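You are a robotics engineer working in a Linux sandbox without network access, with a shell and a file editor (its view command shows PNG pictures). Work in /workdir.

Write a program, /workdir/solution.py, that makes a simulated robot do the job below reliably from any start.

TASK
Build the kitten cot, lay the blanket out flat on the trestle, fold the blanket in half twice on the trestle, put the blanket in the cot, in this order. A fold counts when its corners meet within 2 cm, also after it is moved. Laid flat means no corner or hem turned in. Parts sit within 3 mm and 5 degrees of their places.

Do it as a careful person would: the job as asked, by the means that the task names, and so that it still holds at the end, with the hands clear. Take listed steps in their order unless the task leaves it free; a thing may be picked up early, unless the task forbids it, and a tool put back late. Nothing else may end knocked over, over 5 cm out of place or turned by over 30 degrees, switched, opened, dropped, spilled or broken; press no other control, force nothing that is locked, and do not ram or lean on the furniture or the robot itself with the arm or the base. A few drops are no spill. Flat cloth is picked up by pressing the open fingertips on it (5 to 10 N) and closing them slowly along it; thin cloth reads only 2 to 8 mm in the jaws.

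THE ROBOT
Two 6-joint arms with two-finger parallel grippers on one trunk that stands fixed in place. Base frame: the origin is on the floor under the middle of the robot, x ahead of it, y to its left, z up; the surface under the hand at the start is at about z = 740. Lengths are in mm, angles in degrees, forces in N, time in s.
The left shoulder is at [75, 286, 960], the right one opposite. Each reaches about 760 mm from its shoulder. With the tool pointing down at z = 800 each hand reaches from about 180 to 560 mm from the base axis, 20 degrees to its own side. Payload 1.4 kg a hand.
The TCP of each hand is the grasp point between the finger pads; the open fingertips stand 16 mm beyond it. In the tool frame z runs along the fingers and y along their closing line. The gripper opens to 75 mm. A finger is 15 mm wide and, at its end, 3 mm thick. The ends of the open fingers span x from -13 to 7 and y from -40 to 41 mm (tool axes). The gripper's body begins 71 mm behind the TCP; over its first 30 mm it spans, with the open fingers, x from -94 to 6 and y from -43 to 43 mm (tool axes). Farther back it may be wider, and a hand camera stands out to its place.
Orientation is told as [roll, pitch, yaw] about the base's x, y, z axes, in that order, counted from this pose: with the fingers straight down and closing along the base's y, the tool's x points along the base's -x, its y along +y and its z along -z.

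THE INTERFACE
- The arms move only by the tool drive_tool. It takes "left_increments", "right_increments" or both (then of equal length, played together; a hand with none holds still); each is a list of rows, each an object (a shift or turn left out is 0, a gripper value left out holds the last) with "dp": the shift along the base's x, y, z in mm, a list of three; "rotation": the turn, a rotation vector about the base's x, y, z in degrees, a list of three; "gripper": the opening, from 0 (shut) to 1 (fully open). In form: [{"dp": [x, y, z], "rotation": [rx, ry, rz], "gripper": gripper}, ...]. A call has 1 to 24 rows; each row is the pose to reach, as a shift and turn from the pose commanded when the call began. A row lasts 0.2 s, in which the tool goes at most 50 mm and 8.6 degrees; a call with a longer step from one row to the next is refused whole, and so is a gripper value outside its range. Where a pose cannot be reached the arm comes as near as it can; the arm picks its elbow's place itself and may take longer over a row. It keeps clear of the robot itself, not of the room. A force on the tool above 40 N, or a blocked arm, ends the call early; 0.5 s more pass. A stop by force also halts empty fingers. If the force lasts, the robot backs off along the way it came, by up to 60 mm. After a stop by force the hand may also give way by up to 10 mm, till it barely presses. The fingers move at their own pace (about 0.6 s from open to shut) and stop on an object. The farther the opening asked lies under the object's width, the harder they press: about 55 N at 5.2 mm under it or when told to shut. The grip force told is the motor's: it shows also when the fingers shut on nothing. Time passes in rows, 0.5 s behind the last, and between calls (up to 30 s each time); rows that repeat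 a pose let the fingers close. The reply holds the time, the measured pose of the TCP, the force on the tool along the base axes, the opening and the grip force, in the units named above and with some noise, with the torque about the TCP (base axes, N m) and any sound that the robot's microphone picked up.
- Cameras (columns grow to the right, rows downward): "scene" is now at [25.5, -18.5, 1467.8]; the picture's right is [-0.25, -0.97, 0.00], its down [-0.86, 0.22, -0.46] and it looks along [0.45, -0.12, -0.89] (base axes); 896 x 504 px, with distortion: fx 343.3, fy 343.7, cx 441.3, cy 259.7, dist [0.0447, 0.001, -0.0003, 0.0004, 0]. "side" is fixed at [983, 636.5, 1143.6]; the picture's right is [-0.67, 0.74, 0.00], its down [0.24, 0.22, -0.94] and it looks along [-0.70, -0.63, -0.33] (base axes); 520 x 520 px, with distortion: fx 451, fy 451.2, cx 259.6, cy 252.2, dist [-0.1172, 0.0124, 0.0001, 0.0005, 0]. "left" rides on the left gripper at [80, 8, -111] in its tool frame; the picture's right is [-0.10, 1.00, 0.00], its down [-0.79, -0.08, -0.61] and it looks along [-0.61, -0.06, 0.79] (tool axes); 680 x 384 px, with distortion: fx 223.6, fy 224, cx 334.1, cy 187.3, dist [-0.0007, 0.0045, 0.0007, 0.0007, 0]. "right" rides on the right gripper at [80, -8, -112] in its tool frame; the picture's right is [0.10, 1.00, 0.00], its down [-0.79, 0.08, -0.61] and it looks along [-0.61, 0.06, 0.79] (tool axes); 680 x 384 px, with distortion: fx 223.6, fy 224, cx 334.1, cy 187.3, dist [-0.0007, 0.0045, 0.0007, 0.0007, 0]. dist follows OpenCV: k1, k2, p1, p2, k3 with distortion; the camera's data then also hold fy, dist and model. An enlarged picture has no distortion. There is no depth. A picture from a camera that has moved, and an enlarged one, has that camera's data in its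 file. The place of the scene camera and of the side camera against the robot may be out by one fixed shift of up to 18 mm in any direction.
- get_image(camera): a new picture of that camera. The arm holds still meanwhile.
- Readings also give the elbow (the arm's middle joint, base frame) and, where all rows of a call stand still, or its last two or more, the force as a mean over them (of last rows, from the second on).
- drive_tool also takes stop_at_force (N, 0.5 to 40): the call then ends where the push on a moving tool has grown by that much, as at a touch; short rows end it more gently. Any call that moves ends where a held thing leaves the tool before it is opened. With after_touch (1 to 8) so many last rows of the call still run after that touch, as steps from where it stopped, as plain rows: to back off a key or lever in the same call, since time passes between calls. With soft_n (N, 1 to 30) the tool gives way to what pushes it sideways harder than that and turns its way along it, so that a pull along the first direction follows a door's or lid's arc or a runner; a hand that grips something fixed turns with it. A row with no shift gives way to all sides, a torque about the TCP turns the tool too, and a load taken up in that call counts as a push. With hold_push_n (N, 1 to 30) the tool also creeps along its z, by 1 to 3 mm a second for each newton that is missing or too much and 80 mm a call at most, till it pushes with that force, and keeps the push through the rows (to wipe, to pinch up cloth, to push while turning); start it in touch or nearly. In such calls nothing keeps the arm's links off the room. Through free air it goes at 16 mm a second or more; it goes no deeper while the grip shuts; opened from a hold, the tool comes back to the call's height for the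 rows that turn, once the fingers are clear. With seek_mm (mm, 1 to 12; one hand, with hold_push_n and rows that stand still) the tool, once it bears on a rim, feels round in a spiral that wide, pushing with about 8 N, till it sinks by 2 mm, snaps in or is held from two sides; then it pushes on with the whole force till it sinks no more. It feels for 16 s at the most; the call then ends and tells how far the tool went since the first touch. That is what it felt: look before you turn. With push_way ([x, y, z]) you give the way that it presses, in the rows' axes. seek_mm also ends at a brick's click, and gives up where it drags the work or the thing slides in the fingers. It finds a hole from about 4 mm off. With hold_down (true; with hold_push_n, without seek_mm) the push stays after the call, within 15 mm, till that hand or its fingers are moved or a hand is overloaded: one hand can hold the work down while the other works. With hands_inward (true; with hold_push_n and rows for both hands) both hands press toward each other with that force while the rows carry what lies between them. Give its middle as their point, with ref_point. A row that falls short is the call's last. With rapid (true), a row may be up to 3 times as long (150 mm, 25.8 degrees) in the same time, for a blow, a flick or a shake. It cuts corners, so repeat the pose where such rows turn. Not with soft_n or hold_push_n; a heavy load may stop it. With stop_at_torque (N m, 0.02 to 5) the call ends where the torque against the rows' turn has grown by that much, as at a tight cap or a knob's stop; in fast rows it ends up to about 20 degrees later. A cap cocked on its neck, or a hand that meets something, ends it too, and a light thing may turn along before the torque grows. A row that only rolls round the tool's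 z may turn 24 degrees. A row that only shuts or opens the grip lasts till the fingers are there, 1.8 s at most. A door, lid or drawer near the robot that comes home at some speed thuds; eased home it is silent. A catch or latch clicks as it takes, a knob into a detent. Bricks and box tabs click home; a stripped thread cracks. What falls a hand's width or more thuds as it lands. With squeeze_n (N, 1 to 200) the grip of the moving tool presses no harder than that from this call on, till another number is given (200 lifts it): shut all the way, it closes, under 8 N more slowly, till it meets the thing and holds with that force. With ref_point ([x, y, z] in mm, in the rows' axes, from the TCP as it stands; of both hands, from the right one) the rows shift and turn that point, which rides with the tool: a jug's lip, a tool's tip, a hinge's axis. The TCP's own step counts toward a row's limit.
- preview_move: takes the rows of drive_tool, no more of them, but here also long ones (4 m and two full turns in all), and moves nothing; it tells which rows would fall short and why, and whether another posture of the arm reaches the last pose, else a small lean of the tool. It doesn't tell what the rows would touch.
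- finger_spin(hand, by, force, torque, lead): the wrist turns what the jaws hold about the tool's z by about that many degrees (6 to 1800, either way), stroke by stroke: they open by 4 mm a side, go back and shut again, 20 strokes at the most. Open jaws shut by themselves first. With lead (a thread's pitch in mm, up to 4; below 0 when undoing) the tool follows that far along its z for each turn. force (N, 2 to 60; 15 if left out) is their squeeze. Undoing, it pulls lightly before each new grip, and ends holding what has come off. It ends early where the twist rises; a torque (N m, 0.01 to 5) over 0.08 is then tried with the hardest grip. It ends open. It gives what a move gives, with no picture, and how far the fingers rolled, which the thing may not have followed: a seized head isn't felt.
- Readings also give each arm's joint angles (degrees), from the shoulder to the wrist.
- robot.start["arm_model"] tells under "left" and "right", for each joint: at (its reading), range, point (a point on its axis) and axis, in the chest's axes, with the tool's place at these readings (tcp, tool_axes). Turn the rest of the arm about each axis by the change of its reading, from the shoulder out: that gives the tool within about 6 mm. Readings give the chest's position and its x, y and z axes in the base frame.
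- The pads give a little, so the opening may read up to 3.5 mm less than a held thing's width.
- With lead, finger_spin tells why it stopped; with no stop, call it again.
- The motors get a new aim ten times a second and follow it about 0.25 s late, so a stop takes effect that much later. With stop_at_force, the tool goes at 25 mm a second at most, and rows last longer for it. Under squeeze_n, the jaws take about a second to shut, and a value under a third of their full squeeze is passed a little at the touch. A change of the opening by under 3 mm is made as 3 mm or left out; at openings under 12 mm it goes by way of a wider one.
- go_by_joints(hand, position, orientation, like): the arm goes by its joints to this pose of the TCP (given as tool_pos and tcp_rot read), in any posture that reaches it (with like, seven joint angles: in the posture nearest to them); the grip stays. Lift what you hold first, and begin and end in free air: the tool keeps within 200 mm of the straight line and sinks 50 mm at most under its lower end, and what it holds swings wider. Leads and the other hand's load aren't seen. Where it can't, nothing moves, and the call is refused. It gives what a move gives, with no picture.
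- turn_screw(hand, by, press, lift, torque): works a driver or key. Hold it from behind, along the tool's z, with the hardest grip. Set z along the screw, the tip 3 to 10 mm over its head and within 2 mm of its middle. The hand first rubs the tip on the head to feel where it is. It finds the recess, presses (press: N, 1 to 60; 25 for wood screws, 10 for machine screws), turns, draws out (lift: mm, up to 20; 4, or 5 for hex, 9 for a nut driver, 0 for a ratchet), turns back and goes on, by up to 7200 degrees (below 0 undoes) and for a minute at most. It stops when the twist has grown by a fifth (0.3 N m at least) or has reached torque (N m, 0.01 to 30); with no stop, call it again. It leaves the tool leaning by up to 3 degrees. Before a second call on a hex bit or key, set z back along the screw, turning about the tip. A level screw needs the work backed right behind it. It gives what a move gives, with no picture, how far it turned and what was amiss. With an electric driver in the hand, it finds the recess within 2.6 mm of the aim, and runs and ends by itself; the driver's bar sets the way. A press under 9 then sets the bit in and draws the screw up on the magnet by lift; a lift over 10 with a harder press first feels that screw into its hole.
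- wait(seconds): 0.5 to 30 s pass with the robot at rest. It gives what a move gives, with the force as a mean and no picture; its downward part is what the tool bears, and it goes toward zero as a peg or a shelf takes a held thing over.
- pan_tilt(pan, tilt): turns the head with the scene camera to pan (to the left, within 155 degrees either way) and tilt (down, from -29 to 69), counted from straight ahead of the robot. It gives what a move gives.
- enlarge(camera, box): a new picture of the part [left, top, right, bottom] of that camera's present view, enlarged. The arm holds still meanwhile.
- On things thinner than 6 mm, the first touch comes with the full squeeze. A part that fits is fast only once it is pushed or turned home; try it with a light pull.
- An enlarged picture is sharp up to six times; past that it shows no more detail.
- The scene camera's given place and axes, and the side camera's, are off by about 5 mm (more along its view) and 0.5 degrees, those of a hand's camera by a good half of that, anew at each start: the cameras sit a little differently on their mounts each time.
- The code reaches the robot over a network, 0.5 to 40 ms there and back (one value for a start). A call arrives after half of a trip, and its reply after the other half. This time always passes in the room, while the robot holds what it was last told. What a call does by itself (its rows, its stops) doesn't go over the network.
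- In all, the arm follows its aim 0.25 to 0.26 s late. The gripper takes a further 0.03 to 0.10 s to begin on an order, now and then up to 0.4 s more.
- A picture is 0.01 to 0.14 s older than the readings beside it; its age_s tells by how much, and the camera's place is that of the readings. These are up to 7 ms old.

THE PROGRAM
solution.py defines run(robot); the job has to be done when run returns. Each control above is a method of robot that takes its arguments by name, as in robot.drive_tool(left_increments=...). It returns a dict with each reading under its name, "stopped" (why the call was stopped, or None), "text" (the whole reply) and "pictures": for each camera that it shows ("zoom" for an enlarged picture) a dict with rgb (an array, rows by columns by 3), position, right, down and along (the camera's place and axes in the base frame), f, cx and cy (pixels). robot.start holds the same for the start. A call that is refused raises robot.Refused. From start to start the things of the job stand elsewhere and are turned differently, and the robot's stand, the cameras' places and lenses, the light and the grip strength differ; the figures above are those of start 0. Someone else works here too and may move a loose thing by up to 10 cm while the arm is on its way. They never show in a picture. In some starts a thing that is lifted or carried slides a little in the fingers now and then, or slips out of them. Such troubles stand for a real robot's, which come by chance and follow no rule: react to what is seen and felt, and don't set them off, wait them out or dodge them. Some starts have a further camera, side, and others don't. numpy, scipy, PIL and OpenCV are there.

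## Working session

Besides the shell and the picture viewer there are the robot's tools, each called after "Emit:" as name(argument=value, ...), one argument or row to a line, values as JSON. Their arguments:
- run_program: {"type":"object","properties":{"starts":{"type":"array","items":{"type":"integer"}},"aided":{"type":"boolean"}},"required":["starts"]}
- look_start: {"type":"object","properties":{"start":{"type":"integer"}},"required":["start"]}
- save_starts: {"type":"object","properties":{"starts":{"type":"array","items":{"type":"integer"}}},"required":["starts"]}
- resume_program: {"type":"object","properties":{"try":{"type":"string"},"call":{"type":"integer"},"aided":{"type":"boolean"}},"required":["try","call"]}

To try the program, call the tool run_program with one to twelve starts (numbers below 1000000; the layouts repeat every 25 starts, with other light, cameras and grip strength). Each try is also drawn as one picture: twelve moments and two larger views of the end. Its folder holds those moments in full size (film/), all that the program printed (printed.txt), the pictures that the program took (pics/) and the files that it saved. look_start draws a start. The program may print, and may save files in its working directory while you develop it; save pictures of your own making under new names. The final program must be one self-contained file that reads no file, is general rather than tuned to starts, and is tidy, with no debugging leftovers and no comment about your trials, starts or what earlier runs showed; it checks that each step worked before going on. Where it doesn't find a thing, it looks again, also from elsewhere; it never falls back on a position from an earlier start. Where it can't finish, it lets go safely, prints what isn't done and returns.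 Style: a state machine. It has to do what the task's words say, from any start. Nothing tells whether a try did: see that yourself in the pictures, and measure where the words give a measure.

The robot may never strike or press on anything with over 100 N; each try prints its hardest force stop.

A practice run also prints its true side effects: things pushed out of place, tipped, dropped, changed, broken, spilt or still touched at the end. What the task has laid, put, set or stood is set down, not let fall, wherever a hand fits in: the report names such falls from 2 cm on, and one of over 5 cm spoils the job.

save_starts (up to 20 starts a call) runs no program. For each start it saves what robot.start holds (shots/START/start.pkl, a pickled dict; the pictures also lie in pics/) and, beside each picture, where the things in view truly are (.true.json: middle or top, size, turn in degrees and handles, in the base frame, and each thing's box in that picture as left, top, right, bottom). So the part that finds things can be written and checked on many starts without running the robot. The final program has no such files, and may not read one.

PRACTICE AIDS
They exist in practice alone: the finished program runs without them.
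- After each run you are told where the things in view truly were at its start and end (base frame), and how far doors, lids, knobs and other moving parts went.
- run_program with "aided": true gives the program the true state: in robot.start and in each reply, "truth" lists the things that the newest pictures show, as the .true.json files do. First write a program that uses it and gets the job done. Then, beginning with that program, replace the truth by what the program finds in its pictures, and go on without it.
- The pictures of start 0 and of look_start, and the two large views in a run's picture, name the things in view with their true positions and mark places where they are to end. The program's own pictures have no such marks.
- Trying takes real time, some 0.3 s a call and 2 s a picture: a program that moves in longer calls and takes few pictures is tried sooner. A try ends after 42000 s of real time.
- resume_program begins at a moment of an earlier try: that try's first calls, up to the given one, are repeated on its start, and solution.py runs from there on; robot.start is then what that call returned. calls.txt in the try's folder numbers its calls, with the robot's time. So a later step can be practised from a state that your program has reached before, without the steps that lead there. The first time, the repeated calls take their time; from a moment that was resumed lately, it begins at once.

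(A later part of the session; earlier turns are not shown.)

```bash
cd /workdir; sed -n 1,330p src/h_cloth.py
```

```text
# ---------------------------------------------------------------- handling the blanket

LONG, SHORT = 520.0, 380.0
DIAGONAL = np.hypot(LONG, SHORT)
HEM = np.r_[block((-SHORT / 2, SHORT / 2), np.linspace(-LONG / 2, LONG / 2, 19), [0]),
            block(np.linspace(-SHORT / 2, SHORT / 2, 14), (-LONG / 2, -LONG / 3, LONG / 3, LONG / 2), [0])]
P = dict(scoop=58, rise=15, step=7, floor=10, press=8, tension=12)


def trailing(length, laid, friction=0.3):
    """How far beyond a cloth's free end, and how high, it is held so that a part of it lies taut."""
    pull, hanging = friction * laid + 1e-3, length - laid
    return laid + pull * np.arcsinh(hanging / pull), np.hypot(hanging, pull) - pull


class Nip:
    """Where the fingers are to meet on the cloth, and from how far before and beyond that point along a heading.

    The finger beyond stands higher by a step, on the layers that the finger before is to scoop off the trestle.
    """

    THINNEST = 0.8
    slide, flips = np.zeros(3), (0, 1)

    def __init__(self, point, closing, before, beyond=0.0, care=(1, 0.7, 4), step=0.0, level=TABLE_Z):
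        self.point, self.closing, self.care, self.step = at_height(point, level), closing, care, step
        self.opening, self.back, self.up = before + beyond, (before - beyond) / 2, 2 + 0.8 * step * before / (before + beyond)

    def facing(self, way):
        """Counts the closing line from that end which is nearer to a heading, so that the cloth isn't twisted."""
        if abs(wrap(self.closing - way)) > 90:
            self.closing, self.back, self.step = self.closing + 180, -self.back, -self.step
        return self

    def nod(self, opening):
        return np.degrees(np.arcsin(self.step / max(opening, abs(self.step) + P["floor"])))

    def stations(self):
        """Above the cloth, open on it, and shut."""
        first, last = self.nod(self.opening), self.nod(0)
        return [Station(self.point + 85 * EZ, self.closing, first, (0.4, 0.2, 0.4), FREE, self.opening, 6, self.back, drop=60),
                Station(self.point + self.up * EZ, self.closing, first, self.care, pinching(first), self.opening, 4, self.back, 0),
                Station(self.point + self.up * EZ, self.closing, last, self.care, pinching(last), 20, 2, self.back / 2, 0, flips=self.flips)]

    def shutting(self, start, end, share):
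        """The hand's pose, between the open and the shut one, when the jaws have gone a share of their way."""
        first, now, last = (self.nod(opening * self.opening) for opening in (1, 1 - share, 0))
        pose, follow = (blend(start, end, (now - first) / (last - first)), (1.1, 1.1, 0.5)) if self.step else (start, 0.5)
        return shift(tip(start) + (self.point - tip(start)) * follow * share - tip(pose)) @ pose


def chord(rim, inward, depth):
    """The middle and the length of the line across an outline's corner, so deep inside it."""
    along, across, _ = (rim @ turn(EZ, inward)).T
    across = across[along < along.min() + depth]
    return turn(EZ, inward) @ (along.min() + depth, across.min() + np.ptp(across) / 2, TABLE_Z), np.ptp(across)


class Squeeze(Nip):
    """The fingertips stand on the trestle on either side of a corner, and gather all its layers as they follow it inward."""

    THINNEST = 4.5

    def __init__(self, rim, inward):
        depth = max(depth for depth in range(16, 37, 2) if depth == 16 or chord(rim, inward, depth)[1] < 70)
        super().__init__(chord(rim, inward, depth)[0], inward + 90, 37.5, 37.5, (2, 0.5, 12))
        self.slide = (50 - depth) * toward(inward)

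    def shutting(self, start, end, share):
        return shift(share * self.slide) @ start


def corner_nip(point, inward, depth=44, **options):
    return Nip(point + depth * toward(inward), inward, depth + 14, **options)


def approaches(nips, later):
    return {hand: nip.stations() + (later[hand] if later else []) for hand, nip in nips.items()}


class Cloth:
    """Pinches, carries and lays the blanket."""

    def __init__(self, rig, scene):
        self.rig, self.scene = rig, scene
        self.flips, self.spot, self.run_up, self.pinning = {}, None, 0.0, False

    def at(self, away, left, up=0.0):
        return apply(self.spot, (away, left, up))

    def local(self, points):
        return apply(inverse(self.spot), points)

    def way(self, degrees=0.0):
        return heading(self.spot[:3, 0]) + degrees

    def choose_spot(self, **moved):
        """Picks the place for the flat blanket: clear of the edges and of the things, in sight and near."""
        scene, eye = self.scene, self.rig.view.eye
        spots = scene.table @ np.concatenate([frame(turn(EZ, yaw), block(np.arange(-190, -60, 6), np.arange(-130, 260, 10), [0]))
                                              for yaw in range(-12, 13, 3)])
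        points = apply(spots, HEM)
        edges = (scene.table_size / 2 + 5 - np.abs(apply(inverse(scene.table), points)[..., :2])).min(-1)
        over_beam = eye + (points - eye) * (eye[2] - 899) / (eye[2] - TABLE_Z)
        room = np.minimum.reduce([edges, scene.room(points, **moved), BODY.distance(over_beam - 30 * EZ)]).min(1)
        scores = np.interp(room, (-200, 28, 38), (-200, 28, 31)) - 0.15 * norm(spots[:, :2, 3] - (250, -20))
        self.spot = spots[np.argmax(scores)]
        self.run_up = max(far for far in range(0, 61, 5)
                          if not far or scene.room(apply(self.spot, HEM[HEM[:, 0] > 150] + far * EX), **moved).min() > 3)
        trace("spot", self.spot[:3, 3], self.way(), room[np.argmax(scores)], self.run_up)

    def look(self, region=None):
        if region is None:
            region = apply(self.spot, HEM * (1.1, 1.1, 1))
        self.scene.expect_blanket(region)
        self.scene.step_aside([hand for hand in HANDS if hand not in self.flips], region)
        outline = self.scene.find_blanket()
        trace("blanket", outline.area / LONG / SHORT, outline=outline)
        return outline

    def plan(self, stations, flips=None):
        cost, paths, flips = plan_paths(self.rig, stations, self.scene.boxes("table", "blanket"), flips,
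                                        any(hand not in stations for hand in self.flips))
        if not np.isfinite(cost):
            raise Trouble("the blanket is out of reach")
        for hand in paths:
            if OTHER[hand] not in {**paths, **self.flips} and not self.pinning:
                self.scene.make_way(hand, paths[hand])
        return paths, flips

    def effort(self, nips, later=None):
        return plan_paths(self.rig, approaches(nips, later), self.scene.boxes("table", "blanket"), None,
                          any(hand not in nips for hand in self.flips))[0]

    @contextlib.contextmanager
    def pinned(self, hand, point, way):
        """Holds the cloth down at a point meanwhile, with the shut fingers of a hand that leans toward a heading."""
        rig, offsets = self.rig, [(0, 0, 80), (0, 0, 45), (0, 0, 12), (60, 0, 100)] @ turn(EZ, way).T
        above, near, down, clear = self.plan({hand: [Station(point + offset, way, -36, (1, 1, 2), margin=2, give=0) for offset in offsets]})[0][hand]
        rig.travel({hand: above}, self.scene.boxes(), {hand: 0}, more=True)
        rig.move({hand: near})
        free = rig.sag([hand])
        rig.move({hand: down}, bias=free, pace=0.4, more=True)
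        rig.stay([hand], bias={hand: free[hand] + rig.lean(hand, -7 * EZ)}, rows=2, more=True)
        self.pinning = True
        try:
            yield
        finally:
            self.pinning = False
        rig.move({hand: [shift(30 * EZ) @ rig.pose(hand), clear]}, bias=free)

    def take(self, nips, later=None):
        if not self.pinch(nips, later):
            raise Trouble("the fingers got no good hold of the blanket")

    def pinch(self, nips, later=None):
        """Presses the open fingertips on the cloth, closes them slowly and lifts; later are stations to go on to."""
        rig = self.rig
        paths, flips = self.plan(approaches(nips, later))
        downs = {hand: path[1] for hand, path in paths.items()}
        rig.travel({hand: path[0] for hand, path in paths.items()}, self.scene.boxes(),
                   {hand: nip.opening for hand, nip in nips.items()}, more=True)
        rig.move({hand: shift(22 * EZ) @ pose for hand, pose in downs.items()})
        rig.move(downs, bias=rig.sag(nips), more=True)
        free = {hand: rig.bias[hand] for hand in nips}

        def pressing():
            return {hand: free[hand] + rig.lean(hand, -P["press"] * EZ) for hand in nips}

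        rig.stay(nips, bias=pressing(), rows=2)
        trace("pressed", [(tip(rig.pose(h)) - tip(rig.goal[h]), rig.goal[h][:3, 2]) for h in nips], peek=(self, nips))
        with contextlib.suppress(Stopped):
            for shares in itertools.pairwise(np.linspace(0, 1, 5)):
                rig.move({hand: nip.shutting(*paths[hand][1:3], shares[1]) for hand, nip in nips.items()},
                         {hand: nip.opening * np.subtract(1, shares) for hand, nip in nips.items()},
                         bias=pressing(), rows=2, more=shares[1] < 1)
                trace("closing", peek=(self, nips), quiet=not PEEK)
        with contextlib.suppress(Stopped):
            if any(rig.opening[hand] for hand in nips):
                rig.stay(nips, dict.fromkeys(nips, 0))
        with contextlib.suppress(Stopped):
            rig.move({hand: shift(45 * EZ) @ rig.goal[hand] for hand in nips}, bias=free, pace=0.5)
        trace("pinched", [(h[0], rig.gap(h), (tip(rig.pose(h)) - nips[h].point).astype(int)) for h in nips], grips=(rig, nips))
        self.flips.update({hand: flips[hand] for hand in nips if 0.8 < rig.gap(hand) < 35 and not rig.opening[hand]})
        return all(hand in self.flips and rig.gap(hand) > nip.THINNEST for hand, nip in nips.items())

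    def carry(self, stations, **options):
        self.rig.move(self.plan(stations, self.flips)[0], **options)
        if not options.get("more") and any(self.rig.gap(hand) < 0.8 for hand in stations):
            raise Trouble("the blanket slipped out")

    def line(self, course, **options):
        """Stations for both hands from rows of (away, span, up)."""
        return {hand: [Station(self.at(away, SIDE[hand] * span / 2, up), self.way(), **options)
                       for away, span, up in course] for hand in HANDS}

    def span(self):
        return norm(tip(self.rig.pose("left")) - tip(self.rig.pose("right")))

    def stretch(self):
        """Lifts the blanket and parts the hands until it is taut between them; gives their distance."""
        rig = self.rig
        self.carry(self.line([(40, 300, 220), (60, max(self.span(), 350), 420)][int(self.span() > 300):]), pace=0.6)
        while True:
            across = tip(rig.goal["left"]) - tip(rig.goal["right"])
            if norm(across) > min(self.span() + 22, DIAGONAL):
                trace("taut", norm(across), self.span())
                return self.span()
            rig.move({hand: shift(20 * SIDE[hand] * unit(across)) @ rig.goal[hand] for hand in HANDS})

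    def lay(self, hem, span, hanging):
        """Lands the hanging cloth's end so far away, and draws the hands back and down to the near side of its place."""
        near = 14 - SHORT / 2
        course = [(0, hanging + 55), (4, hanging + 25)] + [trailing(hanging, share * hanging, 0.12) for share in (0.05, 0.2, 0.4, 0.6, 0.75)]
        course = [(hem - back, up) for back, up in course if hem - back > near]
        course += [(max(hem - hanging - 60, near), 10)] * int(hem - near > hanging - 30)
        paths = self.plan({hand: [Station(self.at(away, side * span / 2, up), self.way(-30 * side * (up < 100)), 15 * (up < 100),
                                          (0.3, 0.3, 0.3), opening=20, margin=12 if up > 100 else 4)
                                  for away, up in course] for hand, side in SIDE.items()}, self.flips)[0]
        self.rig.move({hand: path[0] for hand, path in paths.items()}, pace=0.3)
        self.rig.stay(paths, bias=self.rig.sag(paths, 0.7), rows=4, more=True)
        self.rig.move({hand: path[1:] for hand, path in paths.items()}, pace=0.45)
        trace("laid", [tip(self.rig.pose(h)).astype(int) for h in HANDS], hem, [self.local(tip(p[0])).astype(int) for p in paths.values()])

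    def lower(self, paths, yielding):
        """Follows both hands' paths in stages; yielding tells by what share each gives way to the taut hem between them."""
        rig, eased = self.rig, np.zeros(3)
        for part in (slice(0, 1), slice(1, 3), slice(3, None), slice(-1, None)):
            across = tip(rig.goal["left"]) - tip(rig.goal["right"])
            eased += max(norm(across) - self.span() - 5, 0) * unit(across)
            rig.move({hand: shift(-SIDE[hand] * yielding[hand] * eased) @ path[part] for hand, path in paths.items()}, pace=0.35)
        trace("eased", eased)
        rig.settle(HANDS, 4, 1)

    def let_go(self, strokes):
        """Opens hands and smooths the cloth out with them, each by a stroke."""
        rig, stations = self.rig, {}
        flips = {hand: self.flips[hand] for hand in strokes}
        for hand, stroke in strokes.items():
            closing, point = heading(rig.goal[hand][:3, 1]) + 180 * flips[hand], tip(rig.goal[hand])
            stations[hand] = [Station(point + share * stroke + up * EZ, closing, care=(0.4, 0.15, 0.15), opening=30, margin=2)
                              for share, up in ((1, 0), (1, 45), (0.6, 110))]
        paths = self.plan(stations, flips)[0]
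        with contextlib.suppress(Stopped):
            rig.move({hand: shift(unit(stroke)) @ rig.goal[hand] for hand, stroke in strokes.items()}, dict.fromkeys(strokes, 13), rows=2)
        rig.move({hand: shift(9 * unit(stroke)) @ rig.goal[hand] for hand, stroke in strokes.items()},
                 dict.fromkeys(strokes, (13, 30, 30)), rows=4, more=True)
        self.flips = {hand: flip for hand, flip in self.flips.items() if hand not in strokes}
        rig.move(paths, pace=0.5)

    def put_down(self):
        """Lowers what the hands still hold of the blanket onto the trestle, and takes them off it."""
        rig = self.rig
        self.flips = {hand: flip for hand, flip in self.flips.items() if 0.8 < rig.gap(hand) < 20}
        with contextlib.suppress(Trouble):
            if self.flips:
                height = max(tip(rig.goal[hand])[2] for hand in self.flips) - TABLE_Z
                if height > 70:
                    stations = self.line([(20, 260, max(height, 150)), (-90, 260, 60)])
                    self.carry({hand: stations[hand] for hand in self.flips}, pace=0.5, more=True)
                rig.move({hand: shift(np.clip(17 - height, -28, 0) * EZ) @ rig.goal[hand] for hand in self.flips}, pace=0.3, more=True)
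                self.let_go({hand: 15 * toward(heading(tip(rig.goal[hand]) - self.scene.heap[0][:3, 3])) for hand in self.flips})
        self.flips = {}
        for hand in HANDS:
            with contextlib.suppress(Trouble):
                rig.stay([hand], {hand: 40}, rows=3, more=True)
                rig.move({hand: shift(max(TABLE_Z + 90 - tip(rig.goal[hand])[2], 0) * EZ) @ rig.goal[hand]}, bias=unbiased([hand]))

    def nips(self, tips):
        return {hand: corner_nip(t.point, t.inward).facing(self.way()) for hand, t in tips.items()}

    def within_reach(self, choices):
        """The first of some choices of tips, by hand, that can be pinched; None if none can."""
        return next((tips for tips in choices if self.scene.room([t.point for t in tips.values()]).min() > 0
                     and self.effort(self.nips(tips)) < 25), None)

    def grab(self, tips, stirred=False):
        """Pinches up a tip of the outline with each hand named; where the cloth was stirred it looks for that tip anew."""
        for attempt in range(3):
            if attempt or stirred:
                seen = self.look().tips()
                tips = {hand: min(seen, key=lambda t: norm(t.point - old.point) - 40 * t.score)
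                        for hand, old in tips.items() if hand not in self.flips}
            if self.pinch(self.nips(tips), None if self.flips else self.line([(100, LONG, 400)])):
                return
        raise Trouble("the fingers got no hold of the blanket")


class Spreader:
    """Lays the blanket out flat."""

    def __init__(self, cloth):
        self.cloth, self.rig, self.scene = cloth, cloth.rig, cloth.scene
        self.rng = np.random.default_rng(0)

    def trail(self, hand, length):
        """Hangs the blanket from one hand and draws it aside, so that a corner that hangs so low lies in the open."""
        cloth, side = self.cloth, SIDE[hand]
        points = [at_height((tip(self.rig.goal[hand]) + cloth.at(-50, -150 * side)) / 2, TABLE_Z + 300)]
        points += [cloth.at(away, side * (aside * length - 145), up * length) for away, aside, up in
                   ((-80, 0, 0.83), (-80, 0, 1.06), (-70, 0.01, 1), (0, 0.41, 0.6), (30, 0.69, 0.59))]
        path = cloth.plan({hand: [Station(point, cloth.way(), care=(0.1, 0.15, 0.15)) for point in points]}, cloth.flips)[0][hand]
        self.rig.move({hand: path[:3]}, pace=0.6)
        self.rig.move({hand: path[3:]}, pace=0.4)

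    def take_top_layer(self, outline, way):
        """Pinches the blanket inside its outline, far out toward a heading, also in the cot; gives the hand that holds it."""
        cloth, scene, rim = self.cloth, self.scene, outline.points[:, :2].astype(np.float32)
        points = np.array([point for point in self.rng.uniform(outline.points.min(0), outline.points.max(0), (3000, 3))
                           if cv2.pointPolygonTest(rim, point[:2], True) > 28])
        points = points[np.argsort(-points @ toward(way))]
        on_table, in_cot = (outline.picture.raised(points, TABLE_Z + floor + 20) - 15 * EZ for floor in (0, COT_FLOOR))
        points = np.r_[on_table[scene.room(on_table) > 30], in_cot[scene.room(in_cot) < -45]]
        for point in points[(np.linspace(0, 0.95, 12) ** 3 * len(points)).astype(int)]:
            hand = min(HANDS, key=lambda hand: norm(point - ARM_BASE[hand]))
            nips = {hand: Nip(point, way, 22, 22, care=(0.2, 0.7, 4), level=point[2]).facing(cloth.way())}
            if cloth.effort(nips) < 15 and cloth.pinch(nips):
                return hand
        raise Trouble("the fingers got no hold of the blanket")

    def take_by_the_tail(self, outline, inside):
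        """Takes the blanket up with one hand, and its lowest corner with the other, which it names."""
        cloth = self.cloth
        tips = sorted(outline.tips(), key=lambda t: -norm(t.point - outline.points.mean(0)) - 200 * (t.score > 0.6)
                      - 3 * min(t.point[0] - 225, 0))
        first = not inside and cloth.within_reach({hand: t} for t in tips for hand in HANDS[::1 if cloth.local(t.point)[1] > 100 else -1])
        if first:
            cloth.grab(first)
```

```bash
cd /workdir; sed -n 330,520p src/h_cloth.py; cat src/j_job.py
```

```text
            cloth.grab(first)
        hand = min(first) if first else self.take_top_layer(outline, cloth.way(-45))
        for length in (630, 420):
            self.trail(hand, length)
            with contextlib.suppress(Unseen):
                tips = sorted(cloth.look().tips(), key=lambda t: -t.point @ toward(cloth.way(-100 * SIDE[hand])) - 80 * t.score)
                tail = cloth.within_reach({OTHER[hand]: t} for t in tips[:3])
                if tail:
                    cloth.grab(tail)
                    return OTHER[hand]
        raise Trouble("no corner of the blanket is within reach")

    def long_edges(self, tips, score=0.15):
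        """The pairs of tips, by hand, that look like the ends of a long edge, the best first."""
        pairs = [(a, b) for a, b in itertools.permutations(tips, 2) if min(a.score, b.score) >= score
                 and LONG - 70 < norm(a.point - b.point) < LONG + 25 and (a.point - b.point) @ self.cloth.spot[:3, 1] > 400]
        pairs.sort(key=lambda pair: max(LONG - 15 - norm(pair[0].point - pair[1].point), 0) / 20
                   - sum(t.score + self.cloth.local(t.point)[0] / 400 for t in pair))
        return [dict(zip(HANDS, pair)) for pair in pairs]

    def trade(self, outline, tips, surer, doubt):
        """Gives up a hold for the free corner from which a long hem runs to the other hand; names the surer hand.

        doubt tells how much it counts against a trade that it gives up the hold that is more surely on a corner.
        """
        cloth, holds = self.cloth, {hand: tip(self.rig.pose(hand)) for hand in HANDS}
        high = holds[surer][2] > TABLE_Z + 60

        def merit(hand, corner):
            hold = holds[OTHER[hand]]
            return (4 * max(outline.hem(corner.point, hold), high) + 1.5 * min(corner.score / 0.4, 1)
                    - np.interp(norm(corner.point - hold), (380, 450, 520, 600), (1, 0, 0, 1)) * (1.2 if high else 4.5) - doubt * (hand == surer))

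        choices = sorted(itertools.product(HANDS, tips), key=lambda choice: -merit(*choice))
        choice = cloth.within_reach({hand: corner} for hand, corner in choices[:4])
        if not choice:
            raise Trouble("no corner of the blanket is within reach")
        (hand, corner), = choice.items()
        trace("trade", hand, corner.point, corner.score, merit(hand, corner))
        cloth.let_go({hand: 15 * toward(cloth.way(135 * SIDE[hand]))})
        cloth.grab(choice, high)
        return hand if corner.score > 0.25 else OTHER[hand]

    def lay_out(self, surer):
        """Lays the blanket down from both hands until they hold a long edge and it lies taut before them."""
        cloth = self.cloth
        for _ in range(7):
            span = cloth.stretch()
            hanging = np.interp(span, (400, 440, 520, 620), (500, 352, 391, 320))
            beyond = cloth.run_up + 5 if 440 < span < 520 else min(450 - cloth.spot[0, 3], cloth.run_up, 50)
            cloth.lay(SHORT / 2 + beyond, min(span + P["tension"], LONG + 20), hanging)
            outline, near = cloth.look(), cloth.local(tip(self.rig.goal["left"]))[0]
            if span > 440 and outline.area > 0.6 * LONG * SHORT:
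                return cloth.let_go({hand: 15 * toward(cloth.way(135 * SIDE[hand])) for hand in HANDS})
            surer = self.trade(outline, [t for t in outline.tips() if cloth.local(t.point)[0] > near + 150], surer, 0.1 if span > 590 else 1.5)
        raise Trouble("no long edge of the blanket was found")

    def spread(self, outline, afresh):
        """One round of laying the blanket out; afresh, it trusts no tip of the outline to be a single corner."""
        edge = not afresh and self.cloth.within_reach(self.long_edges(outline.tips(), 0.15 * (outline.area < 0.72 * LONG * SHORT))[:5])
        if edge:
            self.cloth.grab(edge)
        self.lay_out("left" if edge else self.take_by_the_tail(outline, afresh))


# ---------------------------------------------------------------- the job

class State(enum.Enum):
    """The steps of the job in their order, each with the number of times that it may be begun."""

    SURVEY = "find the things", 3
    FETCH_BOARD = "take the boards from the rack", 10
    PASS_BOARD = "pass the boards from hand to hand", 16
    INSERT_BOARD = "slide the boards into the cot's posts", 10
    CHECK_BOARD = "check that the boards are seated", 10
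    MAKE_ROOM = "make room for the blanket", 14
    SPREAD = "lay the blanket out flat", 40
    FOLD_ONCE = "fold the blanket in half", 24
    FOLD_TWICE = "fold the blanket in half again", 20
    DRAW_COT_NEAR = "draw the cot up to the blanket", 16
    TUCK_IN = "put the blanket in the cot", 10
    CHECK_BED = "check that the blanket lies folded in the cot", 14
    TIDY_UP = "slide the cot and the rack back", 4
    INSPECT = "check how the blanket lies", 150
    WITHDRAW = "take the hands clear", 3
    DONE = "", 0

    def __init__(self, task, attempts):
        self.task, self.attempts = task, attempts


FOLDED = 205, 265
# How a step needs the blanket to lie: its size, and how far the sides and the corners may be from that.
NEEDS = {State.FOLD_ONCE: ((392, 515), 14, 13), State.FOLD_TWICE: ((200, 525), 30, 30),
         State.DRAW_COT_NEAR: (FOLDED, 40, 35), State.TUCK_IN: (FOLDED, 40, 35)}


class Job:
    """The state machine: each state has a method that does its step, checks it and names the next state."""

    def __init__(self, robot):
        self.rig = Rig(robot)
        self.scene = Scene(self.rig)
        self.builder, self.cloth = Builder(self.rig, self.scene), Cloth(self.rig, self.scene)
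        self.spreader, self.folder = Spreader(self.cloth), Folder(self.cloth)
        self.begun, self.setbacks = dict.fromkeys(State, 0), dict.fromkeys(State, 0)
        self.homes = self.outline = self.due = None
        self.roomy = self.folded = False

    def run(self, state=State.SURVEY):
        while self.begun[state] < state.attempts:
            self.begun[state] += 1
            trace("STATE", state.name, job=(self, state))
            try:
                following = getattr(self, state.name.lower())()
                self.setbacks[state], state = 0, following
            except Exception as trouble:
                print("Could not %s: %s." % (state.task, trouble))
                trace("", why(trouble), quiet=True)
                self.setbacks[state] += 1
                state = self.recover(state)
        if state is not State.DONE:
            self.give_up(state)

    def recover(self, state):
        """Gets the hands into a safe state after a setback, and names the state to go on from."""
        if state in (State.FETCH_BOARD, State.PASS_BOARD, State.INSERT_BOARD):
            self.builder.back_off()
            return State.PASS_BOARD if self.builder.holder else State.CHECK_BOARD if self.builder.placed else State.FETCH_BOARD
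        if state in (State.MAKE_ROOM, State.DRAW_COT_NEAR, State.TIDY_UP):
            self.builder.back_off()
        if state in (State.SPREAD, State.FOLD_ONCE, State.FOLD_TWICE, State.TUCK_IN):
            self.cloth.put_down()
            return State.INSPECT
        return state

    def give_up(self, state):
            if self.builder.holder:
                self.builder.put_back(self.board())
            self.scene.rest(which=2)
        steps = list(State)
        print("Not done: %s." % "; ".join(step.task for step in steps[steps.index(state):-1]))

    def board(self):
        return next(name for name in BOARDS if name not in self.scene.seated)

    def survey(self):
        self.scene.survey()
        self.homes = {name: getattr(self.scene, name) for name in ("cot", "rack", "leaflet")}
        return State.FETCH_BOARD

    def fetch_board(self):
        scene, name = self.scene, self.board()
        if self.setbacks[State.FETCH_BOARD]:
            scene.rest(which=2)
            scene.find_cot()
            self.rig.look()
            scene.seek_rack([other for other in BOARDS if other not in scene.seated])
        self.builder.bring_within_reach(name)
        self.builder.fetch(name)
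        return State.PASS_BOARD

    def pass_board(self):
        if self.builder.can_insert(self.board()):
            return State.INSERT_BOARD
        self.builder.pass_on(self.board())
        return State.PASS_BOARD

    def insert_board(self):
        self.builder.insert(self.board())
        return State.CHECK_BOARD

    def check_board(self):
        self.builder.check_seat(self.board())
        return State.FETCH_BOARD if len(self.scene.seated) < len(BOARDS) else State.MAKE_ROOM

    def make_room(self):
        """Slides the rack, the leaflet and the cot aside as far as the flat blanket needs it."""
        scene, cloth = self.scene, self.cloth
        aside = shift(-100 * scene.table[:3, 1]) @ self.homes["cot"]
        scene.find_cot()
        if scene.heap and scene.room(scene.heap[0][:3, 3], rack=None, leaflet=None) < 0:
            scene.heap = None
        cloth.choose_spot(cot=aside, rack=None, leaflet=nudge(self.homes["leaflet"], scene.table)[1])
        spot = Boxes([(cloth.spot, np.r_[HEM - 500 * EZ, HEM + 500 * EZ])])

        def crowded(cot):
            return max(min(45, spot.distance(apply(aside, COT_RIM)).min()) - spot.distance(apply(cot, COT_RIM)).min(), 0)

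        if spot.distance(apply(scene.rack, RACK)).min() < 70 and self.setbacks[State.MAKE_ROOM] < 2:
            scene.find_empty_rack()
            places = np.concatenate([frame(turn(EZ, yaw) @ scene.rack[:3, :3], scene.places(15, 40)) for yaw in range(-30, 31, 15)])
            points = apply(places, RACK)
            costs = (np.maximum(120 - spot.distance(points).min(1), 0) + astray(places, scene.rack, RACK) / 4
                     + 1e3 * ~(scene.on_table(points, 10) & (scene.room(points, rack=None) > 40) & (points[..., 0] > 230)).all(1))
            self.builder.slide_rack(places[np.argsort(costs)[:200]])
        if spot.distance(apply(scene.leaflet, FOOT_LINE)).min() < 40 and astray(scene.leaflet, self.homes["leaflet"], FOOT_LINE) < 10:
            self.builder.nudge_leaflet()
        for allowed in (8, 12, 20):
            if crowded(scene.cot) > allowed and self.setbacks[State.MAKE_ROOM] < 3:
                self.builder.drag_cot(lambda cot: crowded(cot) / 5 + astray(cot, self.homes["cot"]) / 60, 4000, 160)
        cloth.choose_spot()
        self.roomy, self.due = True, State.FOLD_ONCE
        return State.INSPECT

    def inspect(self):
        """Goes on to the step that is due if the blanket lies as that step needs it, or else lays it out anew."""
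        self.outline, state = self.cloth.look(), self.due
        if state in NEEDS and self.setbacks[state] < 2:
            size, *allowed = NEEDS[state]
            if np.less(misfit(self.outline, self.cloth.way(), size), allowed).all():
                return state
        self.setbacks.update(dict.fromkeys(NEEDS, 0))
        return State.SPREAD if self.roomy else State.MAKE_ROOM

    def shape(self):
        return self.outline, rectangle(self.outline, self.cloth.way())

    def spread(self):
        afresh, self.folded, self.due = self.folded or self.setbacks[State.SPREAD] % 3 == 2, False, State.FOLD_ONCE
        self.spreader.spread(self.outline, afresh)
        return State.INSPECT

    def fold_once(self):
        self.folder.fold_once(*self.shape())
        self.folded, self.due = True, State.FOLD_TWICE
        return State.INSPECT

    def fold_twice(self):
        self.folder.fold_twice(*self.shape())
        self.due = State.DRAW_COT_NEAR
        return State.INSPECT

    def draw_cot_near(self):
        """Slides the folded blanket to where its corners can be scooped up, and the cot to where both hands reach into it."""
        scene, transfer, self.roomy = self.scene, Transfer(*self.shape()), False
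        if transfer.overreach()[0] > 15:
            self.folder.draw_near(transfer)
            return State.INSPECT
        scene.find_cot()
        places = np.concatenate([frame(turn(EZ, yaw) @ self.homes["cot"][:3, :3], scene.places(10, 150)) for yaw in range(-14, 8, 7)])
        places = places[np.abs(norm(places[:, :3, 3] - self.outline.points.mean(0)) - 330) < 60]
        places = places[self.builder.free_for_cot(places, 30)]
        self.builder.steer_cot(min(places, key=lambda cot: transfer.strain(cot) + astray(cot, scene.cot) / 100), 22)
        self.due = State.TUCK_IN
        return State.INSPECT

    def tuck_in(self):
        self.due = None
        self.builder.spared = self.folder.tuck_in(Transfer(*self.shape()))
        return State.CHECK_BED

    def check_bed(self):
        """Checks that the blanket lies within the rails and is about as large as it was on the trestle."""
        outline = self.cloth.look(apply(self.scene.cot, COT_RIM))
        self.scene.find_cot()
        rim = apply(inverse(self.scene.cot), outline.picture.raised(outline.points, TABLE_Z + COT_FLOOR + 20))
        trace("bed", rim.min(0), rim.max(0), enclosed(rim) / np.prod(FOLDED))
        if (np.abs(rim[:, :2]) < (150, 175)).all() and 0.75 < enclosed(rim) / np.prod(FOLDED) < 1.1:
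            return State.TIDY_UP
        return State.INSPECT

    def tidy_up(self):
        scene, homes = self.scene, self.homes
        scene.heap = None
        scene.find_cot()
        self.builder.steer_cot(homes["cot"], 25)
        for allowed in (20, 30):
            if astray(scene.rack, homes["rack"], RACK) > allowed:
                scene.find_empty_rack()
                self.builder.slide_rack([homes["rack"]])
        return State.WITHDRAW

    def withdraw(self):
        self.scene.rest(which=2)
        return State.DONE


def run(robot):
    Job(robot).run()
```

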